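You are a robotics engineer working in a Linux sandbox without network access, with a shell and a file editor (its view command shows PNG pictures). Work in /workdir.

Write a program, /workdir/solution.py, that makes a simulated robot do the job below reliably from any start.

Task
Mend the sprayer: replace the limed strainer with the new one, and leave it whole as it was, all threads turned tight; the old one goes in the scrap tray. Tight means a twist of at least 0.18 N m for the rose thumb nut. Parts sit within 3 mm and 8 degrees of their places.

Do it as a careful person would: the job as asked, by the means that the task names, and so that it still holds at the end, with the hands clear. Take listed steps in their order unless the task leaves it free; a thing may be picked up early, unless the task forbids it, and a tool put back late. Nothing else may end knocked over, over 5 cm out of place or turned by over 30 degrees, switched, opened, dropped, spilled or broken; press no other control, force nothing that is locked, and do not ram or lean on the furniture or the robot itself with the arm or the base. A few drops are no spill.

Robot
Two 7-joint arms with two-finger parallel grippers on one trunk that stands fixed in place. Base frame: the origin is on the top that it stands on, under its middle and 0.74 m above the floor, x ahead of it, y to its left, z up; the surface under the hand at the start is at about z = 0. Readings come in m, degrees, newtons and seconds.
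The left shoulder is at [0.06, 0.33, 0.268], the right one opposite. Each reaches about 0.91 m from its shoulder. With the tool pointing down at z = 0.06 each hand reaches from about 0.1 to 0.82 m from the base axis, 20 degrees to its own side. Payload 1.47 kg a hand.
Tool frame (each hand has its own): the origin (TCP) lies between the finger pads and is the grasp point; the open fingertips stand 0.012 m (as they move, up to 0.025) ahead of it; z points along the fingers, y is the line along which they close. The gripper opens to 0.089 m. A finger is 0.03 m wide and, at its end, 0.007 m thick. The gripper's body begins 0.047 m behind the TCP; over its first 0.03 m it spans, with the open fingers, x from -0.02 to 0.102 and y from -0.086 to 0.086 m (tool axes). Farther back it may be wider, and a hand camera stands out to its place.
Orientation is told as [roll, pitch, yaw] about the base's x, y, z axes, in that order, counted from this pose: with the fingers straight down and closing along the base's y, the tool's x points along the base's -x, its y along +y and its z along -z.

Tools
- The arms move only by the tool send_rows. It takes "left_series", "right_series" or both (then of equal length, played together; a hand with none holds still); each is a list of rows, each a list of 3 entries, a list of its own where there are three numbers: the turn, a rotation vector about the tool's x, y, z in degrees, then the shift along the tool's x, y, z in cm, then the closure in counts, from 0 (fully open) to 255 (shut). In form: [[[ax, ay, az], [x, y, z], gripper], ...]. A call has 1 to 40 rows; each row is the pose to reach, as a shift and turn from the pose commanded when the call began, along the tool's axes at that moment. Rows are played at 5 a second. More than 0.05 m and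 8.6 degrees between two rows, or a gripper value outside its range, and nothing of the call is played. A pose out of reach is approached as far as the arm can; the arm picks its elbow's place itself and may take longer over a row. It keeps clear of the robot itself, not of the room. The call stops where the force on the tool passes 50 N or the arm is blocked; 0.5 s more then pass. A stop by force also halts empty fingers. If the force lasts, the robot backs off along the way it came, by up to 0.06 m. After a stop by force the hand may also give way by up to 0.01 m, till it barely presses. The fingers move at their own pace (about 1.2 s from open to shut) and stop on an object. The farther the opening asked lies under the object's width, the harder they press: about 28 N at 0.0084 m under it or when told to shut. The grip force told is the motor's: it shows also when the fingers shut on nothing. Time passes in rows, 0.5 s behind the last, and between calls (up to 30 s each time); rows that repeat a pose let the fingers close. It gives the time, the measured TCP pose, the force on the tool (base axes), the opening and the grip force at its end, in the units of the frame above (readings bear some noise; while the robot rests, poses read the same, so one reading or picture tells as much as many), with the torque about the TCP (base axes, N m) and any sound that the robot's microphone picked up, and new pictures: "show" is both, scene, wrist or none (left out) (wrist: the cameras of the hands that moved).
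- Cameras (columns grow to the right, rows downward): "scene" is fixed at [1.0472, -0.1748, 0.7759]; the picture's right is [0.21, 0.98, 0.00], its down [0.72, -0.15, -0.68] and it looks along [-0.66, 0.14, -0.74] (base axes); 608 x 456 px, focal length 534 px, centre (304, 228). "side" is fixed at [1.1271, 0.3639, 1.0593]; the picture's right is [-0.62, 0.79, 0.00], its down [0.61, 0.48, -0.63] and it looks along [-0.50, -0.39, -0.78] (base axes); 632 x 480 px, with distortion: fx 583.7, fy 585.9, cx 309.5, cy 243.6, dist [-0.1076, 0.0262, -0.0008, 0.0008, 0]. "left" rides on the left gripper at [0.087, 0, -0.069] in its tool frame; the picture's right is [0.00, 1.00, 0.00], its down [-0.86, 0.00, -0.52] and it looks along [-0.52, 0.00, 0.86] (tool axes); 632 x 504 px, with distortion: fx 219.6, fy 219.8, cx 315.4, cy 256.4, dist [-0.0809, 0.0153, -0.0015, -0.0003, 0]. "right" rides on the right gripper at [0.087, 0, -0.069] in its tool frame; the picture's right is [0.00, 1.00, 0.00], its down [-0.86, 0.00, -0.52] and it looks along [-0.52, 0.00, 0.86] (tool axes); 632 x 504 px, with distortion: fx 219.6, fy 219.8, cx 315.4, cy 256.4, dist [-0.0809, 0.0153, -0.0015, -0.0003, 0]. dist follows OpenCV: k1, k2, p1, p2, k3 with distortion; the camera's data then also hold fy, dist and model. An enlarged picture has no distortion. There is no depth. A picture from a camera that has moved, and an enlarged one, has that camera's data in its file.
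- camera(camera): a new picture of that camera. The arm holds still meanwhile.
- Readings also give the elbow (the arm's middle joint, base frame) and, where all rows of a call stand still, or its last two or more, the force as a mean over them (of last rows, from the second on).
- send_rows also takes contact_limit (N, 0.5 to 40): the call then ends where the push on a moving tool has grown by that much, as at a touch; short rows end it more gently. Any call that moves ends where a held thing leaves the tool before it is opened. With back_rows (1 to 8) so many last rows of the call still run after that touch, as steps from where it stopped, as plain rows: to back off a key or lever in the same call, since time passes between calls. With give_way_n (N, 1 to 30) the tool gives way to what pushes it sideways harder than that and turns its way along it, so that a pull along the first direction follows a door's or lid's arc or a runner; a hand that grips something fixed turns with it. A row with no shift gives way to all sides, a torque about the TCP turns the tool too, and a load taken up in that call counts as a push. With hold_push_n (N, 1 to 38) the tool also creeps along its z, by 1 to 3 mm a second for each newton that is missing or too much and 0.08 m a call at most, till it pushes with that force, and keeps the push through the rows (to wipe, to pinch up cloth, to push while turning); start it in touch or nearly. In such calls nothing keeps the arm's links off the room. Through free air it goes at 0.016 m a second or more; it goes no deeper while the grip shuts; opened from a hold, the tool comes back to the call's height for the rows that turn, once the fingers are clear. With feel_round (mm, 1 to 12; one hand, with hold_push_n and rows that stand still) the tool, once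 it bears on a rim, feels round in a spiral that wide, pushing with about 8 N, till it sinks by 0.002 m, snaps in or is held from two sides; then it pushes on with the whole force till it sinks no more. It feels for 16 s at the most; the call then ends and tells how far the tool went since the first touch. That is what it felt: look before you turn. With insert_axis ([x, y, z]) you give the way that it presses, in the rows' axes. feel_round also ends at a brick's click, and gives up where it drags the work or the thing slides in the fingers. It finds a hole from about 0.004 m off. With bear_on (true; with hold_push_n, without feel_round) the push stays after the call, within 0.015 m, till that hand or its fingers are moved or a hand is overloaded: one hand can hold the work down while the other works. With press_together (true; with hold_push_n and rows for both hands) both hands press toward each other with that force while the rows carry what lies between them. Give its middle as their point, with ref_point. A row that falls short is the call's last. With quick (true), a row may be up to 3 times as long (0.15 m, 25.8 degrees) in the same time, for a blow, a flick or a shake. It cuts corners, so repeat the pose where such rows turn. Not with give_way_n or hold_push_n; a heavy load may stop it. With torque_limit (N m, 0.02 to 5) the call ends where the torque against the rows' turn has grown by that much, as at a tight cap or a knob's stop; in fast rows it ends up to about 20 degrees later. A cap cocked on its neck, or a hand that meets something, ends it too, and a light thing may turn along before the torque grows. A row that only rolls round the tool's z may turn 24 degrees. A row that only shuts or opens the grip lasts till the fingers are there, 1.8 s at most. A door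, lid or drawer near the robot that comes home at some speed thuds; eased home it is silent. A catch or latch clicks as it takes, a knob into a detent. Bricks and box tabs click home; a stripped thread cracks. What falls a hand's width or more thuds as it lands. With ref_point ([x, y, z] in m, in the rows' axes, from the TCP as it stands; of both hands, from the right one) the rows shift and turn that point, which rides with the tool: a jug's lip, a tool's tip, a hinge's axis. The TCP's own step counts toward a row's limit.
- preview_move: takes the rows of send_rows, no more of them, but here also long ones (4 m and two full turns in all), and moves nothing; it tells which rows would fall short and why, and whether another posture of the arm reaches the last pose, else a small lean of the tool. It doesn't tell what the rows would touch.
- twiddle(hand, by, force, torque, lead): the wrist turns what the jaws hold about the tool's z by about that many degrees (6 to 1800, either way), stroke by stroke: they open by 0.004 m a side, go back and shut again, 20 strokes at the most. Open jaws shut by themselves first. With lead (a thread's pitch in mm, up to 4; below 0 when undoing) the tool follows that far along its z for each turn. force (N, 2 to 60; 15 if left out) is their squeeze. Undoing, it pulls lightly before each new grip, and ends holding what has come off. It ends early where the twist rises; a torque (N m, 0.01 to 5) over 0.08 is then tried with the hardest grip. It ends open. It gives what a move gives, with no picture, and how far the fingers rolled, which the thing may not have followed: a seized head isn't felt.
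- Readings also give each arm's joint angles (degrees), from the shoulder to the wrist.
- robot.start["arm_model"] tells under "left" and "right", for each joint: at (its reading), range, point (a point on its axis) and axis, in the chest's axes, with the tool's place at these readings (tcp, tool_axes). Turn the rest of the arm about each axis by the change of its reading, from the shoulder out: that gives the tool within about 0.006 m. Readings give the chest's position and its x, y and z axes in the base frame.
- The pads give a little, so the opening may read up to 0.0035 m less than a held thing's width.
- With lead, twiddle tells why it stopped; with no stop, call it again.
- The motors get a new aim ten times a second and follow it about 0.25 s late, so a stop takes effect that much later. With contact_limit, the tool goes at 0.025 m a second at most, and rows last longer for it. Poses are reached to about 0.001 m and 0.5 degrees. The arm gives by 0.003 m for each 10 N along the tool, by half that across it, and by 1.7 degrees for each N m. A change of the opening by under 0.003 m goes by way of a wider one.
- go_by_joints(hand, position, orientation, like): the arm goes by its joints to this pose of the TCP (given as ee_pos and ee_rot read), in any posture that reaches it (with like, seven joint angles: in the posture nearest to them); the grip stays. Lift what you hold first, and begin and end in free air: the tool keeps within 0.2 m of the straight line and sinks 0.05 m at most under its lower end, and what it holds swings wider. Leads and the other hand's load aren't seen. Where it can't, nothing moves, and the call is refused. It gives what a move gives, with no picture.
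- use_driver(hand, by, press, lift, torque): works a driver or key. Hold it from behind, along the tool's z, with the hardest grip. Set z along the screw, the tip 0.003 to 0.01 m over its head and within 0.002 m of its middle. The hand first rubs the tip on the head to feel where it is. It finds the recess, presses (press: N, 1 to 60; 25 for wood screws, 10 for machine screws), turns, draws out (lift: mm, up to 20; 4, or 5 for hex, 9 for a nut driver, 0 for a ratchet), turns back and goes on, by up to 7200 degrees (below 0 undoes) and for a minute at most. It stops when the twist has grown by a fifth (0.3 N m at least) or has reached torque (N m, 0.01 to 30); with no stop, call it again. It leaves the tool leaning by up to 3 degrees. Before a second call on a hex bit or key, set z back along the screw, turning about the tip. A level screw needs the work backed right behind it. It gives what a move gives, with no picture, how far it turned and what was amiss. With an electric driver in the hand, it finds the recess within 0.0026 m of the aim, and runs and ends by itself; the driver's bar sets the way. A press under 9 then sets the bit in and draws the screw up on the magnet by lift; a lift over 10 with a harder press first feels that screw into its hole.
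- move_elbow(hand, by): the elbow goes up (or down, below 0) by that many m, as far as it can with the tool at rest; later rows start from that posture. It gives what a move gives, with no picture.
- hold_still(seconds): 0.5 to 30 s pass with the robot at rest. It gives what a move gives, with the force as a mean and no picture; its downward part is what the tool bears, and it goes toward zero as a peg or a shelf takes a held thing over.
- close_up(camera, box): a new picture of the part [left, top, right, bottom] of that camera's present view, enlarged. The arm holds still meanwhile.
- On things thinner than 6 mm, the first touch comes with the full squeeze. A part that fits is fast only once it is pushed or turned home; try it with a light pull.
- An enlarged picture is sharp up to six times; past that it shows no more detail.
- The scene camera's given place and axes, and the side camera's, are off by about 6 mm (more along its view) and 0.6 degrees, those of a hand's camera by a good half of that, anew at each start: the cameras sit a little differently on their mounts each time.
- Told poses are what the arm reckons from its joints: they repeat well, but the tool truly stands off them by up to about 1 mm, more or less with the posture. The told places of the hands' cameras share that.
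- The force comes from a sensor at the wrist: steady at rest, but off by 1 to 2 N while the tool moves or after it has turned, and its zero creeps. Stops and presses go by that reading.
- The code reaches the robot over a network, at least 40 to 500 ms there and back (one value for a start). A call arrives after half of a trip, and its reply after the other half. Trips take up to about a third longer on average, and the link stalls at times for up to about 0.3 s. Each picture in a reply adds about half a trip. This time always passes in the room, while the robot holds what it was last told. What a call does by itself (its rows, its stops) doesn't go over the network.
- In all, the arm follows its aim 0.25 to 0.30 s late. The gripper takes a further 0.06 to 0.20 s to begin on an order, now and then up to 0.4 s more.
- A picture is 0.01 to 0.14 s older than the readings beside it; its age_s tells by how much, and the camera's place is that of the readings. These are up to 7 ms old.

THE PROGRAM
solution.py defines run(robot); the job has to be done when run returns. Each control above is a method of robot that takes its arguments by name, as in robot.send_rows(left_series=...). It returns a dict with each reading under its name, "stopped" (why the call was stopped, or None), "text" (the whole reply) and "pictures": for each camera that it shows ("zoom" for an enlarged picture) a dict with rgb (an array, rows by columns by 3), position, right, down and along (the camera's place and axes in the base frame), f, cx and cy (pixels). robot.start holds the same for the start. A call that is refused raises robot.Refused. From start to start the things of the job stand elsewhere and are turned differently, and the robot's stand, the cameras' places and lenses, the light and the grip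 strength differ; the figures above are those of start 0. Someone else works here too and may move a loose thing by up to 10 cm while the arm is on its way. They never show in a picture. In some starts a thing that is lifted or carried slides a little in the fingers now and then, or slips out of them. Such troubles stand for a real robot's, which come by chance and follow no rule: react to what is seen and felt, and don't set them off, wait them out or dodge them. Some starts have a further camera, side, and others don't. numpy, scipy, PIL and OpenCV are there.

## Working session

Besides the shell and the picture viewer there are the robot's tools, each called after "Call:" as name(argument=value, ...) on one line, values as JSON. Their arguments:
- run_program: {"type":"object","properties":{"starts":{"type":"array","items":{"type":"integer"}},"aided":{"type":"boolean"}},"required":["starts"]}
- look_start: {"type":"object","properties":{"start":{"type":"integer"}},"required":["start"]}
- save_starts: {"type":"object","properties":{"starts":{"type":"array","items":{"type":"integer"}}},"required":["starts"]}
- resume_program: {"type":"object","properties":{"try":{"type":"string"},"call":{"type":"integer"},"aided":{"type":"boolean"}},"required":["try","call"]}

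Start 0 reads:
time: 0.0
left_ee_pos: [0.38, 0.0952, 0.3681]
left_ee_rot: [0.0, 0.0, 0.0]
left_force: [0.0, 0.0, 0.0]
left_moment: [0.0, 0.0, 0.0]
left_width: 0.0888
left_finger_force: 0.0
left_joint angles: [49.0, -15.7, -10.7, 109.8, -2.9, 85.6, -141.1]
left_elbow: [0.048, 0.3589, 0.5641]
right_ee_pos: [0.4315, -0.168, 0.306]
right_ee_rot: [0.0, 0.0, 0.0]
right_force: [0.0, 0.0, 0.0]
right_moment: [0.0, 0.0, 0.0]
right_width: 0.0888
right_finger_force: 0.0
right_joint angles: [84.2, -24.7, -50.3, 118.4, -19.2, 78.6, -139.4]
right_elbow: [0.091, -0.426, 0.5479]
chest position: [-0.0, 0.0001, 0.268]
chest axes: [[1.0, -0.0004, 0.0], [0.0004, 1.0, 0.0], [0.0, 0.0, 1.0]]
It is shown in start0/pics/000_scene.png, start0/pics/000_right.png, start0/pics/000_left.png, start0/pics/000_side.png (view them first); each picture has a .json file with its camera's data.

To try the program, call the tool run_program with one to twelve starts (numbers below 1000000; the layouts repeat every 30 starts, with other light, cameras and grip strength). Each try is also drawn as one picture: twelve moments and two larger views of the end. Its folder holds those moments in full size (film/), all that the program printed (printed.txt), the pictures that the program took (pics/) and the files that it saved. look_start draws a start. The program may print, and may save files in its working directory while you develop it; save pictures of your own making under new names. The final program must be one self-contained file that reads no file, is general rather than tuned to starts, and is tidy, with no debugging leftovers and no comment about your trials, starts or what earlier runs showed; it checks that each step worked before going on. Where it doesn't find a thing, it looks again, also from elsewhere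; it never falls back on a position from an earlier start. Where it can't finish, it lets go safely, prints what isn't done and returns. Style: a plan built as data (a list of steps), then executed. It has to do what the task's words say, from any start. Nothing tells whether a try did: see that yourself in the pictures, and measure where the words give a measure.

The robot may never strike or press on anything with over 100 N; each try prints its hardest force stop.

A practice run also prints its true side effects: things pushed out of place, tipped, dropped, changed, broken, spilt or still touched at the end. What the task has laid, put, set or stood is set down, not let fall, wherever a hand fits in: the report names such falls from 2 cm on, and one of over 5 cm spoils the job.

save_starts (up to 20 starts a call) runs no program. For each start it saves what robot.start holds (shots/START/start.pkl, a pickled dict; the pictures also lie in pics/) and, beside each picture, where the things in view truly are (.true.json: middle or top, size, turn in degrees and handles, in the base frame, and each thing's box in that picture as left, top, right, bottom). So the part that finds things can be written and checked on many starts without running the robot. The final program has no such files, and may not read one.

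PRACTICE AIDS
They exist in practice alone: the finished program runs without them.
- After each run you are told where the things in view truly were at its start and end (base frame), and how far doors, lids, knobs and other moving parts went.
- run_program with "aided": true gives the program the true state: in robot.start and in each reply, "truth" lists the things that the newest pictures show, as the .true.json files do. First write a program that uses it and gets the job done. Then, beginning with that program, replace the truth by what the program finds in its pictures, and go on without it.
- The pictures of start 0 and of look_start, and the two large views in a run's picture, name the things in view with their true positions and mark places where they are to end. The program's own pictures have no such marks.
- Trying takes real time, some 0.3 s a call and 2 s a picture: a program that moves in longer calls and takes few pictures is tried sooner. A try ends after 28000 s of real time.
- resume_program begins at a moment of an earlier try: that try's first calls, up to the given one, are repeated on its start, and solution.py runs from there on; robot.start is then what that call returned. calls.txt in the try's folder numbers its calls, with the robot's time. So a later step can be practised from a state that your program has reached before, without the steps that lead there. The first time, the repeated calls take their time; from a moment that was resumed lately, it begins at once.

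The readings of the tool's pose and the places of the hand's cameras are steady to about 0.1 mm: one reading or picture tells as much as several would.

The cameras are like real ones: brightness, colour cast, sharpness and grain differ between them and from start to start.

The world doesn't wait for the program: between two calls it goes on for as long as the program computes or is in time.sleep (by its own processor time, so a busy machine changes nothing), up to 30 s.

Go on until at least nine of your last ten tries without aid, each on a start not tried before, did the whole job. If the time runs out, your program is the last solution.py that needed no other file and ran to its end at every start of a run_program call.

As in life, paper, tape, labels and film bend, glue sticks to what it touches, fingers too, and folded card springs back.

```bash
cd /workdir; ls -laR . | head -50; for f in start0/pics/*.json; do echo $f; cat $f; echo; done; nproc; python3 -V
```

```text
.:
total 16
drwxr-xr-x  4 agent agent 4096 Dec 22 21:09 .
drwxr-xr-x 22 root  root  4096 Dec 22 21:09 ..
drwxr-xr-x  2 agent agent 4096 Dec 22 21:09 pics
drwxr-xr-x  3 agent agent 4096 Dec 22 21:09 start0

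./pics:
total 8
drwxr-xr-x 2 agent agent 4096 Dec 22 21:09 .
drwxr-xr-x 4 agent agent 4096 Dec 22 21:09 ..

./start0:
total 12
drwxr-xr-x 3 agent agent 4096 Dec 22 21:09 .
drwxr-xr-x 4 agent agent 4096 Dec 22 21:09 ..
drwxr-xr-x 2 agent agent 4096 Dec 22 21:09 pics

./start0/pics:
total 1576
drwxr-xr-x 2 agent agent   4096 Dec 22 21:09 .
drwxr-xr-x 3 agent agent   4096 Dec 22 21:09 ..
-rw-r--r-- 1 agent agent    277 Jan  1  1970 000_left.json
-rw-r--r-- 1 agent agent 334074 Jan  1  1970 000_left.png
-rw-r--r-- 1 agent agent    277 Jan  1  1970 000_right.json
-rw-r--r-- 1 agent agent 433310 Jan  1  1970 000_right.png
-rw-r--r-- 1 agent agent    197 Jan  1  1970 000_scene.json
-rw-r--r-- 1 agent agent 403128 Jan  1  1970 000_scene.png
-rw-r--r-- 1 agent agent    276 Jan  1  1970 000_side.json
-rw-r--r-- 1 agent agent 413446 Jan  1  1970 000_side.png
start0/pics/000_left.json
{"position": [0.2933, 0.0948, 0.4367], "right": [0.0028, 1.0, -0.0003], "down": [0.8559, -0.0022, 0.5173], "along": [0.5173, -0.0017, -0.8559], "f": 219.6, "cx": 315.4, "cy": 256.4, "fy": 219.8, "dist": [-0.0809, 0.0153, -0.0015, -0.0003, 0], "model": "radial", "age_s": 0.094}
start0/pics/000_right.json
{"position": [0.3443, -0.1673, 0.3761], "right": [0.0029, 1.0, 0.0007], "down": [0.8556, -0.0028, 0.5177], "along": [0.5177, -0.0009, -0.8556], "f": 219.6, "cx": 315.4, "cy": 256.4, "fy": 219.8, "dist": [-0.0809, 0.0153, -0.0015, -0.0003, 0], "model": "radial", "age_s": 0.097}
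start0/pics/000_scene.json
{"position": [1.0472, -0.1748, 0.7759], "right": [0.207, 0.9783, 0.0], "down": [0.7193, -0.1522, -0.6778], "along": [-0.6631, 0.1403, -0.7352], "f": 533.5, "cx": 304.0, "cy": 228.0, "age_s": 0.101}
start0/pics/000_side.json
{"position": [1.1271, 0.3639, 1.0593], "right": [-0.6195, 0.785, 0.0], "down": [0.6093, 0.4808, -0.6306], "along": [-0.4951, -0.3906, -0.7761], "f": 583.7, "cx": 309.5, "cy": 243.6, "fy": 585.9, "dist": [-0.1076, 0.0262, -0.0008, 0.0008, 0], "model": "radial", "age_s": 0.085}
2
Python 3.13.15
```

View /workdir/start0/pics/000_scene.png

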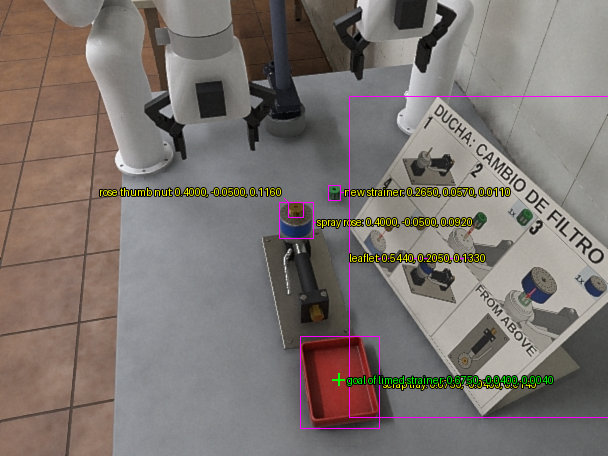

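View /workdir/start0/pics/000_right.png

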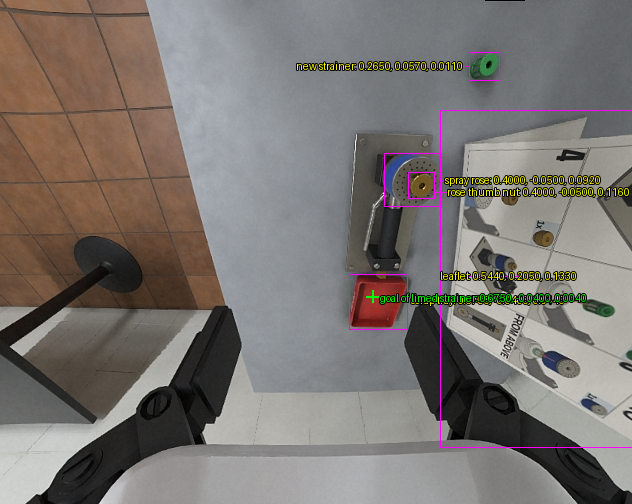

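View /workdir/start0/pics/000_left.png

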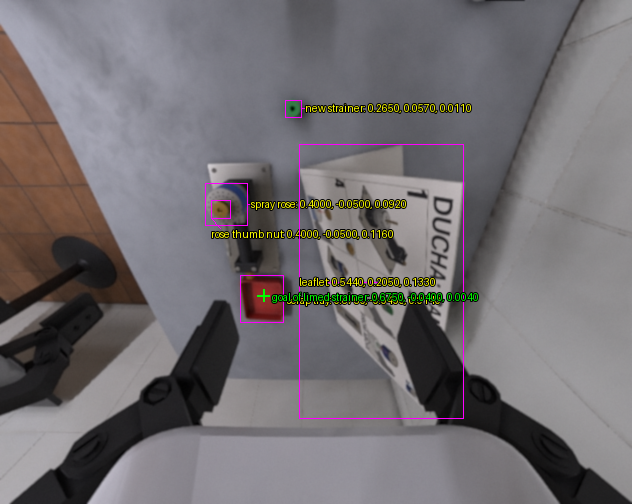

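View /workdir/start0/pics/000_side.png

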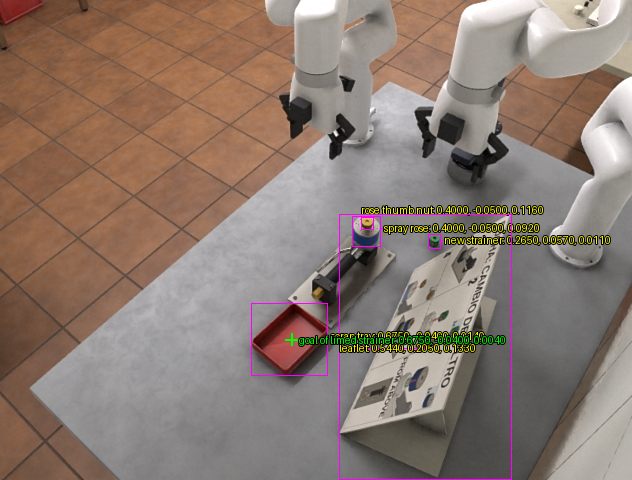

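Call:
save_starts(starts=[0,1,2,3,4,5,6,7,8,9,10,11,12,13,14,15,16,17,18,19])

```text
shots/0: start.pkl, pics/000_scene.true.json, pics/000_right.true.json, pics/000_left.true.json, pics/000_side.true.json
shots/1: start.pkl, pics/000_scene.true.json, pics/000_right.true.json, pics/000_left.true.json, pics/000_side.true.json
shots/2: start.pkl, pics/000_scene.true.json, pics/000_right.true.json, pics/000_left.true.json, pics/000_side.true.json
shots/3: start.pkl, pics/000_scene.true.json, pics/000_right.true.json, pics/000_left.true.json, pics/000_side.true.json
shots/4: start.pkl, pics/000_scene.true.json, pics/000_right.true.json, pics/000_left.true.json, pics/000_side.true.json
shots/5: start.pkl, pics/000_scene.true.json, pics/000_right.true.json, pics/000_left.true.json, pics/000_side.true.json
shots/6: start.pkl, pics/000_scene.true.json, pics/000_right.true.json, pics/000_left.true.json, pics/000_side.true.json
shots/7: start.pkl, pics/000_scene.true.json, pics/000_right.true.json, pics/000_left.true.json, pics/000_side.true.json
shots/8: start.pkl, pics/000_scene.true.json, pics/000_right.true.json, pics/000_left.true.json, pics/000_side.true.json
shots/9: start.pkl, pics/000_scene.true.json, pics/000_right.true.json, pics/000_left.true.json, pics/000_side.true.json
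shots/10: start.pkl, pics/000_scene.true.json, pics/000_right.true.json, pics/000_left.true.json, pics/000_side.true.json
shots/11: start.pkl, pics/000_scene.true.json, pics/000_right.true.json, pics/000_left.true.json, pics/000_side.true.json
shots/12: start.pkl, pics/000_scene.true.json, pics/000_right.true.json, pics/000_left.true.json, pics/000_side.true.json
shots/13: start.pkl, pics/000_scene.true.json, pics/000_right.true.json, pics/000_left.true.json, pics/000_side.true.json
shots/14: start.pkl, pics/000_scene.true.json, pics/000_right.true.json, pics/000_left.true.json, pics/000_side.true.json
shots/15: start.pkl, pics/000_scene.true.json, pics/000_right.true.json, pics/000_left.true.json, pics/000_side.true.json
shots/16: start.pkl, pics/000_scene.true.json, pics/000_right.true.json, pics/000_left.true.json, pics/000_side.true.json
shots/17: start.pkl, pics/000_scene.true.json, pics/000_right.true.json, pics/000_left.true.json, pics/000_side.true.json
shots/18: start.pkl, pics/000_scene.true.json, pics/000_right.true.json, pics/000_left.true.json, pics/000_side.true.json
shots/19: start.pkl, pics/000_scene.true.json, pics/000_right.true.json, pics/000_left.true.json, pics/000_side.true.json
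```

```bash
cd /workdir; cat > solution.py <<'EOF'
import numpy as np
from PIL import Image
def run(robot):
    s = robot.start
    print({k:v for k,v in s.items() if k not in('pictures',)})
    for i,(cam,box) in enumerate([('scene',[350,95,608,420]),('scene',[380,100,500,200]),('scene',[420,160,550,280]),('scene',[480,210,608,340]),('scene',[345,170,475,310]),('scene',[420,270,550,400]),('scene',[250,190,360,350]),('scene',[270,190,350,250]),('right',[340,120,450,280]),('side',[330,205,410,275])]):
        r = robot.close_up(camera=cam, box=box)
        print(r['text'])
        p = r['pictures']['zoom']
        print({k:v for k,v in p.items() if k!='rgb'}, p['rgb'].shape)
        Image.fromarray(p['rgb']).save(f'z{i}.png')
EOF
```

```text
(no output)
```

Call:
run_program(starts=[0], aided=true)

```text
start 0: the program ran to its end; ended at 4 s after 10 calls; force stops 0; side effects: none; picture: runs/002_start0/film.png
truly, at the start (base frame, m): new strainer middle [0.265, 0.057, 0.011], turned 170.0 degrees; spray rose middle [0.4, -0.05, 0.092], turned -90.0 degrees; rose thumb nut middle [0.4, -0.05, 0.116], turned -90.0 degrees; gun scrap top [0.675, -0.04, 0.004], turned -4.0 degrees; leaflet middle [0.544, 0.205, 0.133], turned 13.0 degrees; scrap tray middle [0.675, -0.04, 0.014], turned -4.0 degrees
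truly, at the end (base frame, m): new strainer middle [0.265, 0.057, 0.011], turned 170.0 degrees; spray rose middle [0.4, -0.05, 0.092], turned -90.0 degrees; rose thumb nut middle [0.4, -0.05, 0.116], turned -90.0 degrees; gun scrap top [0.675, -0.04, 0.004], turned -4.0 degrees; leaflet middle [0.544, 0.205, 0.133], turned 13.0 degrees; scrap tray middle [0.675, -0.04, 0.014], turned -4.0 degrees
 -0.6778]), 'along': array([-0.6631,  0.1403, -0.7352]), 'f': 2432.6, 'cx': -316.2, 'cy': 583.7, 'age_s': 0.088} (456, 608, 3)
3.80 times; it has an f, cx and cy of its own
{'position': array([ 1.0472, -0.1748,  0.7759]), 'right': array([0.207 , 0.9783, 0.    ]), 'down': array([ 0.7193, -0.1522, -0.6778]), 'along': array([-0.6631,  0.1403, -0.7352]), 'f': 2027.2, 'cx': -383.8, 'cy': 258.4, 'age_s': 0.078} (456, 608, 3)
3.51 times; it has an f, cx and cy of its own
{'position': array([ 1.0472, -0.1748,  0.7759]), 'right': array([0.207 , 0.9783, 0.    ]), 'down': array([ 0.7193, -0.1522, -0.6778]), 'along': array([-0.6631,  0.1403, -0.7352]), 'f': 1871.2, 'cx': -458.3, 'cy': 63.1, 'age_s': 0.092} (456, 608, 3)
3.26 times; it has an f, cx and cy of its own
{'position': array([ 1.0472, -0.1748,  0.7759]), 'right': array([0.207 , 0.9783, 0.    ]), 'down': array([ 0.7193, -0.1522, -0.6778]), 'along': array([-0.6631,  0.1403, -0.7352]), 'f': 1737.6, 'cx': -41.3, 'cy': 188.9, 'age_s': 0.106} (456, 608, 3)
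3.51 times; it has an f, cx and cy of its own
{'position': array([ 1.0472, -0.1748,  0.7759]), 'right': array([0.207 , 0.9783, 0.    ]), 'down': array([ 0.7193, -0.1522, -0.6778]), 'along': array([-0.6631,  0.1403, -0.7352]), 'f': 1871.2, 'cx': -330.9, 'cy': -147.3, 'age_s': 0.106} (456, 608, 3)
2.85 times; it has an f, cx and cy of its own
{'position': array([ 1.0472, -0.1748,  0.7759]), 'right': array([0.207 , 0.9783, 0.    ]), 'down': array([ 0.7193, -0.1522, -0.6778]), 'along': array([-0.6631,  0.1403, -0.7352]), 'f': 1520.4, 'cx': 301.1, 'cy': 108.3, 'age_s': 0.096} (456, 608, 3)
7.60 times; it has an f, cx and cy of its own
{'position': array([ 1.0472, -0.1748,  0.7759]), 'right': array([0.207 , 0.9783, 0.    ]), 'down': array([ 0.7193, -0.1522, -0.6778]), 'along': array([-0.6631,  0.1403, -0.7352]), 'f': 4054.3, 'cx': 258.4, 'cy': 288.8, 'age_s': 0.083} (456, 608, 3)
2.99 times; it has an f, cx and cy of its own
{'position': array([ 0.3444, -0.1671,  0.3761]), 'right': array([2.5e-03, 1.0e+00, 7.0e-04]), 'down': array([ 0.8556, -0.0025,  0.5177]), 'along': array([ 5.177e-01, -6.000e-04, -8.556e-01]), 'f': 656.9, 'cx': 65.7, 'cy': 431.0, 'age_s': 0.099} (504, 632, 3)
6.85 times; it has an f, cx and cy of its own
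{'position': array([1.1271, 0.3639, 1.0593]), 'right': array([-0.6195,  0.785 ,  0.    ]), 'down': array([ 0.6093,  0.4808, -0.6306]), 'along': array([-0.4951, -0.3906, -0.7761]), 'f': 3996.9, 'cx': -99.5, 'cy': 264.0, 'age_s': 0.108} (479, 632, 3)
```

```bash
cd /workdir; ls -R runs/002_start0 | head -60; head -c 5000 runs/002_start0/printed.txt; cat shots/0/pics/000_scene.true.json
```

```text
runs/002_start0:
calls.txt
film
film.png
pics
printed.txt
solution.py
z0.png
z1.png
z2.png
z3.png
z4.png
z5.png
z6.png
z7.png
z8.png
z9.png

runs/002_start0/film:
00_0s.png
01_0s.png
02_0s.png
03_0s.png
04_0s.png
05_0s.png
06_4s.png
07_4s.png
08_4s.png
09_4s.png
10_4s.png
11_4s.png

runs/002_start0/pics:
000_left.json
000_left.png
000_right.json
000_right.png
000_scene.json
000_scene.png
000_side.json
000_side.png
001_zoom.json
001_zoom.png
002_zoom.json
002_zoom.png
003_zoom.json
003_zoom.png
004_zoom.json
004_zoom.png
005_zoom.json
005_zoom.png
006_zoom.json
006_zoom.png
007_zoom.json
007_zoom.png
008_zoom.json
008_zoom.png
009_zoom.json
009_zoom.png
010_zoom.json
{'stopped': None, 'text': 'time: 0.0\nleft_ee_pos: [0.38, 0.0952, 0.3681]\nleft_ee_rot: [0.0, 0.0, 0.0]\nleft_force: [0.0, 0.0, 0.0]\nleft_moment: [0.0, 0.0, 0.0]\nleft_width: 0.0888\nleft_finger_force: 0.0\nleft_joint angles: [49.0, -15.7, -10.7, 109.8, -2.9, 85.6, -141.1]\nleft_elbow: [0.048, 0.3589, 0.5641]\nright_ee_pos: [0.4315, -0.168, 0.306]\nright_ee_rot: [0.0, 0.0, 0.0]\nright_force: [0.0, 0.0, 0.0]\nright_moment: [0.0, 0.0, 0.0]\nright_width: 0.0888\nright_finger_force: 0.0\nright_joint angles: [84.2, -24.7, -50.3, 118.4, -19.2, 78.6, -139.4]\nright_elbow: [0.091, -0.426, 0.5479]\nchest position: [-0.0, 0.0001, 0.268]\nchest axes: [[1.0, -0.0004, 0.0], [0.0004, 1.0, 0.0], [0.0, 0.0, 1.0]]', 'time': 0.0, 'left_ee_pos':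 [0.38, 0.0952, 0.3681], 'left_ee_rot': [0.0, 0.0, 0.0], 'left_force': [0.0, 0.0, 0.0], 'left_moment': [0.0, 0.0, 0.0], 'left_width': 0.0888, 'left_finger_force': 0.0, 'left_joint angles': [49.0, -15.7, -10.7, 109.8, -2.9, 85.6, -141.1], 'left_elbow': [0.048, 0.3589, 0.5641], 'right_ee_pos': [0.4315, -0.168, 0.306], 'right_ee_rot': [0.0, 0.0, 0.0], 'right_force': [0.0, 0.0, 0.0], 'right_moment': [0.0, 0.0, 0.0], 'right_width': 0.0888, 'right_finger_force': 0.0, 'right_joint angles': [84.2, -24.7, -50.3, 118.4, -19.2, 78.6, -139.4], 'right_elbow': [0.091, -0.426, 0.5479], 'chest position': [-0.0, 0.0001, 0.268], 'chest axes': [[1.0, -0.0004, 0.0], [0.0004, 1.0, 0.0], [0.0, 0.0, 1.0]], 'truth': [{'name': 'new strainer', 'centre': [0.265, 0.057, 0.011], 'size': [0.024, 0.024, 0.022], 'yaw': 170.0, 'tilt': 0, 'foot_top_z': [0.0, 0.022]}, {'name': 'spray rose', 'centre': [0.4, -0.05, 0.092], 'size': [0.058, 0.058, 0.033], 'yaw': -90.0, 'tilt': 0, 'foot_top_z': [0.075, 0.108]}, {'name': 'rose thumb nut', 'centre': [0.4, -0.05, 0.116], 'size': [0.026, 0.026, 0.016], 'yaw': -90.0, 'tilt': 0, 'foot_top_z': [0.108, 0.124]}, {'name': 'gun scrap', 'top': [0.675, -0.04, 0.004], 'size': [0.124, 0.094], 'yaw': -4.0}, {'name': 'leaflet', 'centre': [0.544, 0.205, 0.133], 'size': [0.42, 0.193, 0.265], 'yaw': 13.0, 'tilt': 0, 'foot_top_z': [0.0, 0.265]}, {'name': 'scrap tray', 'centre': [0.675, -0.04, 0.014], 'size': [0.13, 0.1, 0.028], 'yaw': -4.0, 'tilt': 0, 'foot_top_z': [0.0, 0.028]}], 'arm_model': {'left': {'at': [48.99, -15.67, -10.66, 109.84, -2.88, 85.56, -141.08], 'range': [[-175.0, 175.0], [-116.0, 118.0], [-175.0, 175.0], [-3.0, 181.0], [-175.0, 175.0], [-95.0, 178.0], [-175.0, 175.0]], 'point': [[0.06, 0.33, 0.0], [0.06, 0.33, 0.0], [0.0081, 0.3897, 0.2822], [0.048, 0.3586, 0.2961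], [0.3207, 0.1432, 0.3468], [0.3207, 0.1432, 0.3468], [0.3799, 0.0955, 0.2498]], 'axis': [[0.0, 0.0, -1.0], [0.7546, 0.6562, 0.0], [0.1772, -0.2038, -0.9629], [0.6247, 0.7793, -0.0499], [-0.7755, 0.6266, 0.0772], [0.6285, 0.7778, 0.0002], [-0.0003, 0.0, 1.0]], 'slides': [False, False, False, False, False, False, False], 'tcp': [0.3799, 0.0955, 0.1], 'tool_axes': [[-1.0, 0.0004, -0.0003], [0.0004, 1.0, 0.0], [0.0003, 0.0, -1.0]]}, 'right': {'at': [84.21, -24.75, -50.3, 118.37, -19.18, 78.62, -139.43], 'range': [[-175.0, 175.0], [-116.0, 118.0], [-175.0, 175.0], [-3.0, 181.0], [-175.0, 175.0], [-95.0, 178.0], [-175.0, 175.0]], 'point': [[0.06, -0.33, 0.0], [0.06, -0.33, 0.0], [0.0476, -0.452, 0.2661], [0.0909, -0.4258, 0.2802], [0.3735, -0.2175, 0.2847], [0.3735, -0.2175, 0.2847], [0.4314, -0.168, 0.1878]], 'axis': [[0.0, 0.0, 1.0], [-0.9949, 0.1008, 0.0], [-0.0422, -0.4165, 0.9082], [-0.5651, 0.7596, 0.3221], [0.7451, 0.6375, -0.1962], [-0.6501, 0.7598, 0.0], [0.0008, 0.0007, -1.0]], 'slides': [False, False, False, False, False, False, False], 'tcp': [0.4315, -0.1679, 0.038], 'tool_axes': [[-1.0, 0.0003, -0.0008], [0.0003, 1.0, 0.0007], [0.0008, 0.0007, -1.0]]}}}
1.40 times; it has an f, cx and cy of its own
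{'position': array([ 1.0472, -0.1748,  0.7759]), 'right': array([0.207 , 0.9783, 0.    ]), 'down': array([ 0.7193, -0.1522, -0.6778]), 'along': array([-0.6631,  0.1403, -0.7352]), 'f': 748.5, 'cx': 181.5, 'cy': 186.6, 'age_s': 0.088} (456, 608, 3)
4.56 times; it has an f, cx and cy of its own
{'position': array([ 1.0472, -0.1748,  0.7759]), 'right': array([0.207 , 0.9783, 0.    ]), 'down': array([ 0.7193, -0.1522, -0.6778]), 'along': array([-0.6631,  0.1403, -0.7352]), 'f': 2432.6, 'cx': -316.2, 'cy': 583.7, 'age_s': 0.088} (456, 608, 3)
3.80 times; it has an f, cx and cy of its own
{'position': array([ 1.0472, -0.1748,  0.7759]), 'right': array([0.207 , 0.9783, 0.    ]), 'down': array([ 0.7193, -0.1522, -0.6778]), 'along': array([-0.6631,  0.1403, -0.7352]), 'f': 2027.2, 'cx': -383.8, 'cy': 258.4, 'age_s': 0.078} (456, 608, 3)
3.51 times; it has an f, cx and cy of its own
{'position': array([ 1.0472, -0.1748,  0.7759]), 'right': array([0.207 , 0.9783, 0.    ]), 'down': array([ 0.7193, -0.1522, -0.6778]), 'along': array([-0.6631,  0.1403, -0.7352]), 'f': 1871.2, 'cx': -458.3, 'cy': 63.1, 'age_s': 0.092} (456, 608, 3)
3.26 times; it has an f, cx and cy of its own
{'position': array([ 1.0472, -0.1748,  0.7759]), '{"time_s": 0.0, "things": [{"name": "new strainer", "centre": [0.265, 0.057, 0.011], "size": [0.024, 0.024, 0.022], "yaw": 170.0, "tilt": 0, "foot_top_z": [0.0, 0.022], "box": [328, 185, 340, 200]}, {"name": "spray rose", "centre": [0.4, -0.05, 0.092], "size": [0.058, 0.058, 0.033], "yaw": -90.0, "tilt": 0, "foot_top_z": [0.075, 0.108], "box": [279, 202, 313, 238]}, {"name": "rose thumb nut", "centre": [0.4, -0.05, 0.116], "size": [0.026, 0.026, 0.016], "yaw": -90.0, "tilt": 0, "foot_top_z": [0.108, 0.124], "box": [288, 202, 303, 217]}, {"name": "gun scrap", "top":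 [0.675, -0.04, 0.004], "size": [0.124, 0.094], "yaw": -4.0}, {"name": "leaflet", "centre": [0.544, 0.205, 0.133], "size": [0.42, 0.193, 0.265], "yaw": 13.0, "tilt": 0, "foot_top_z": [0.0, 0.265], "box": [349, 96, 608, 417]}, {"name": "scrap tray", "centre": [0.675, -0.04, 0.014], "size": [0.13, 0.1, 0.028], "yaw": -4.0, "tilt": 0, "foot_top_z": [0.0, 0.028], "box": [300, 336, 379, 428]}]}
```

```bash
cd /workdir; cat > mont.py <<'EOF'
import sys
from PIL import Image, ImageDraw
def mont(files, out, cols=3, scale=1.0, label=True):
    ims=[Image.open(f).convert('RGB') for f in files]
    w=max(i.width for i in ims); h=max(i.height for i in ims)
    w=int(w*scale); h=int(h*scale)
    rows=(len(ims)+cols-1)//cols
    M=Image.new('RGB',(w*cols,h*rows))
    for k,i in enumerate(ims):
        i=i.resize((int(i.width*scale),int(i.height*scale)),Image.LANCZOS)
        if label: ImageDraw.Draw(i).text((3,3),files[k][-40:],fill=(255,255,0))
        M.paste(i,((k%cols)*w,(k//cols)*h))
    M.save(out)
if __name__=='__main__':
    mont(sys.argv[4:],sys.argv[1],int(sys.argv[2]),float(sys.argv[3]))
EOF
python3 mont.py pics/m.png 3 1 runs/002_start0/z{0,1,2,3,4,5}.png; python3 mont.py pics/m2.png 2 1 runs/002_start0/z{6,7,8,9}.png
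```

```text
(no output)
```

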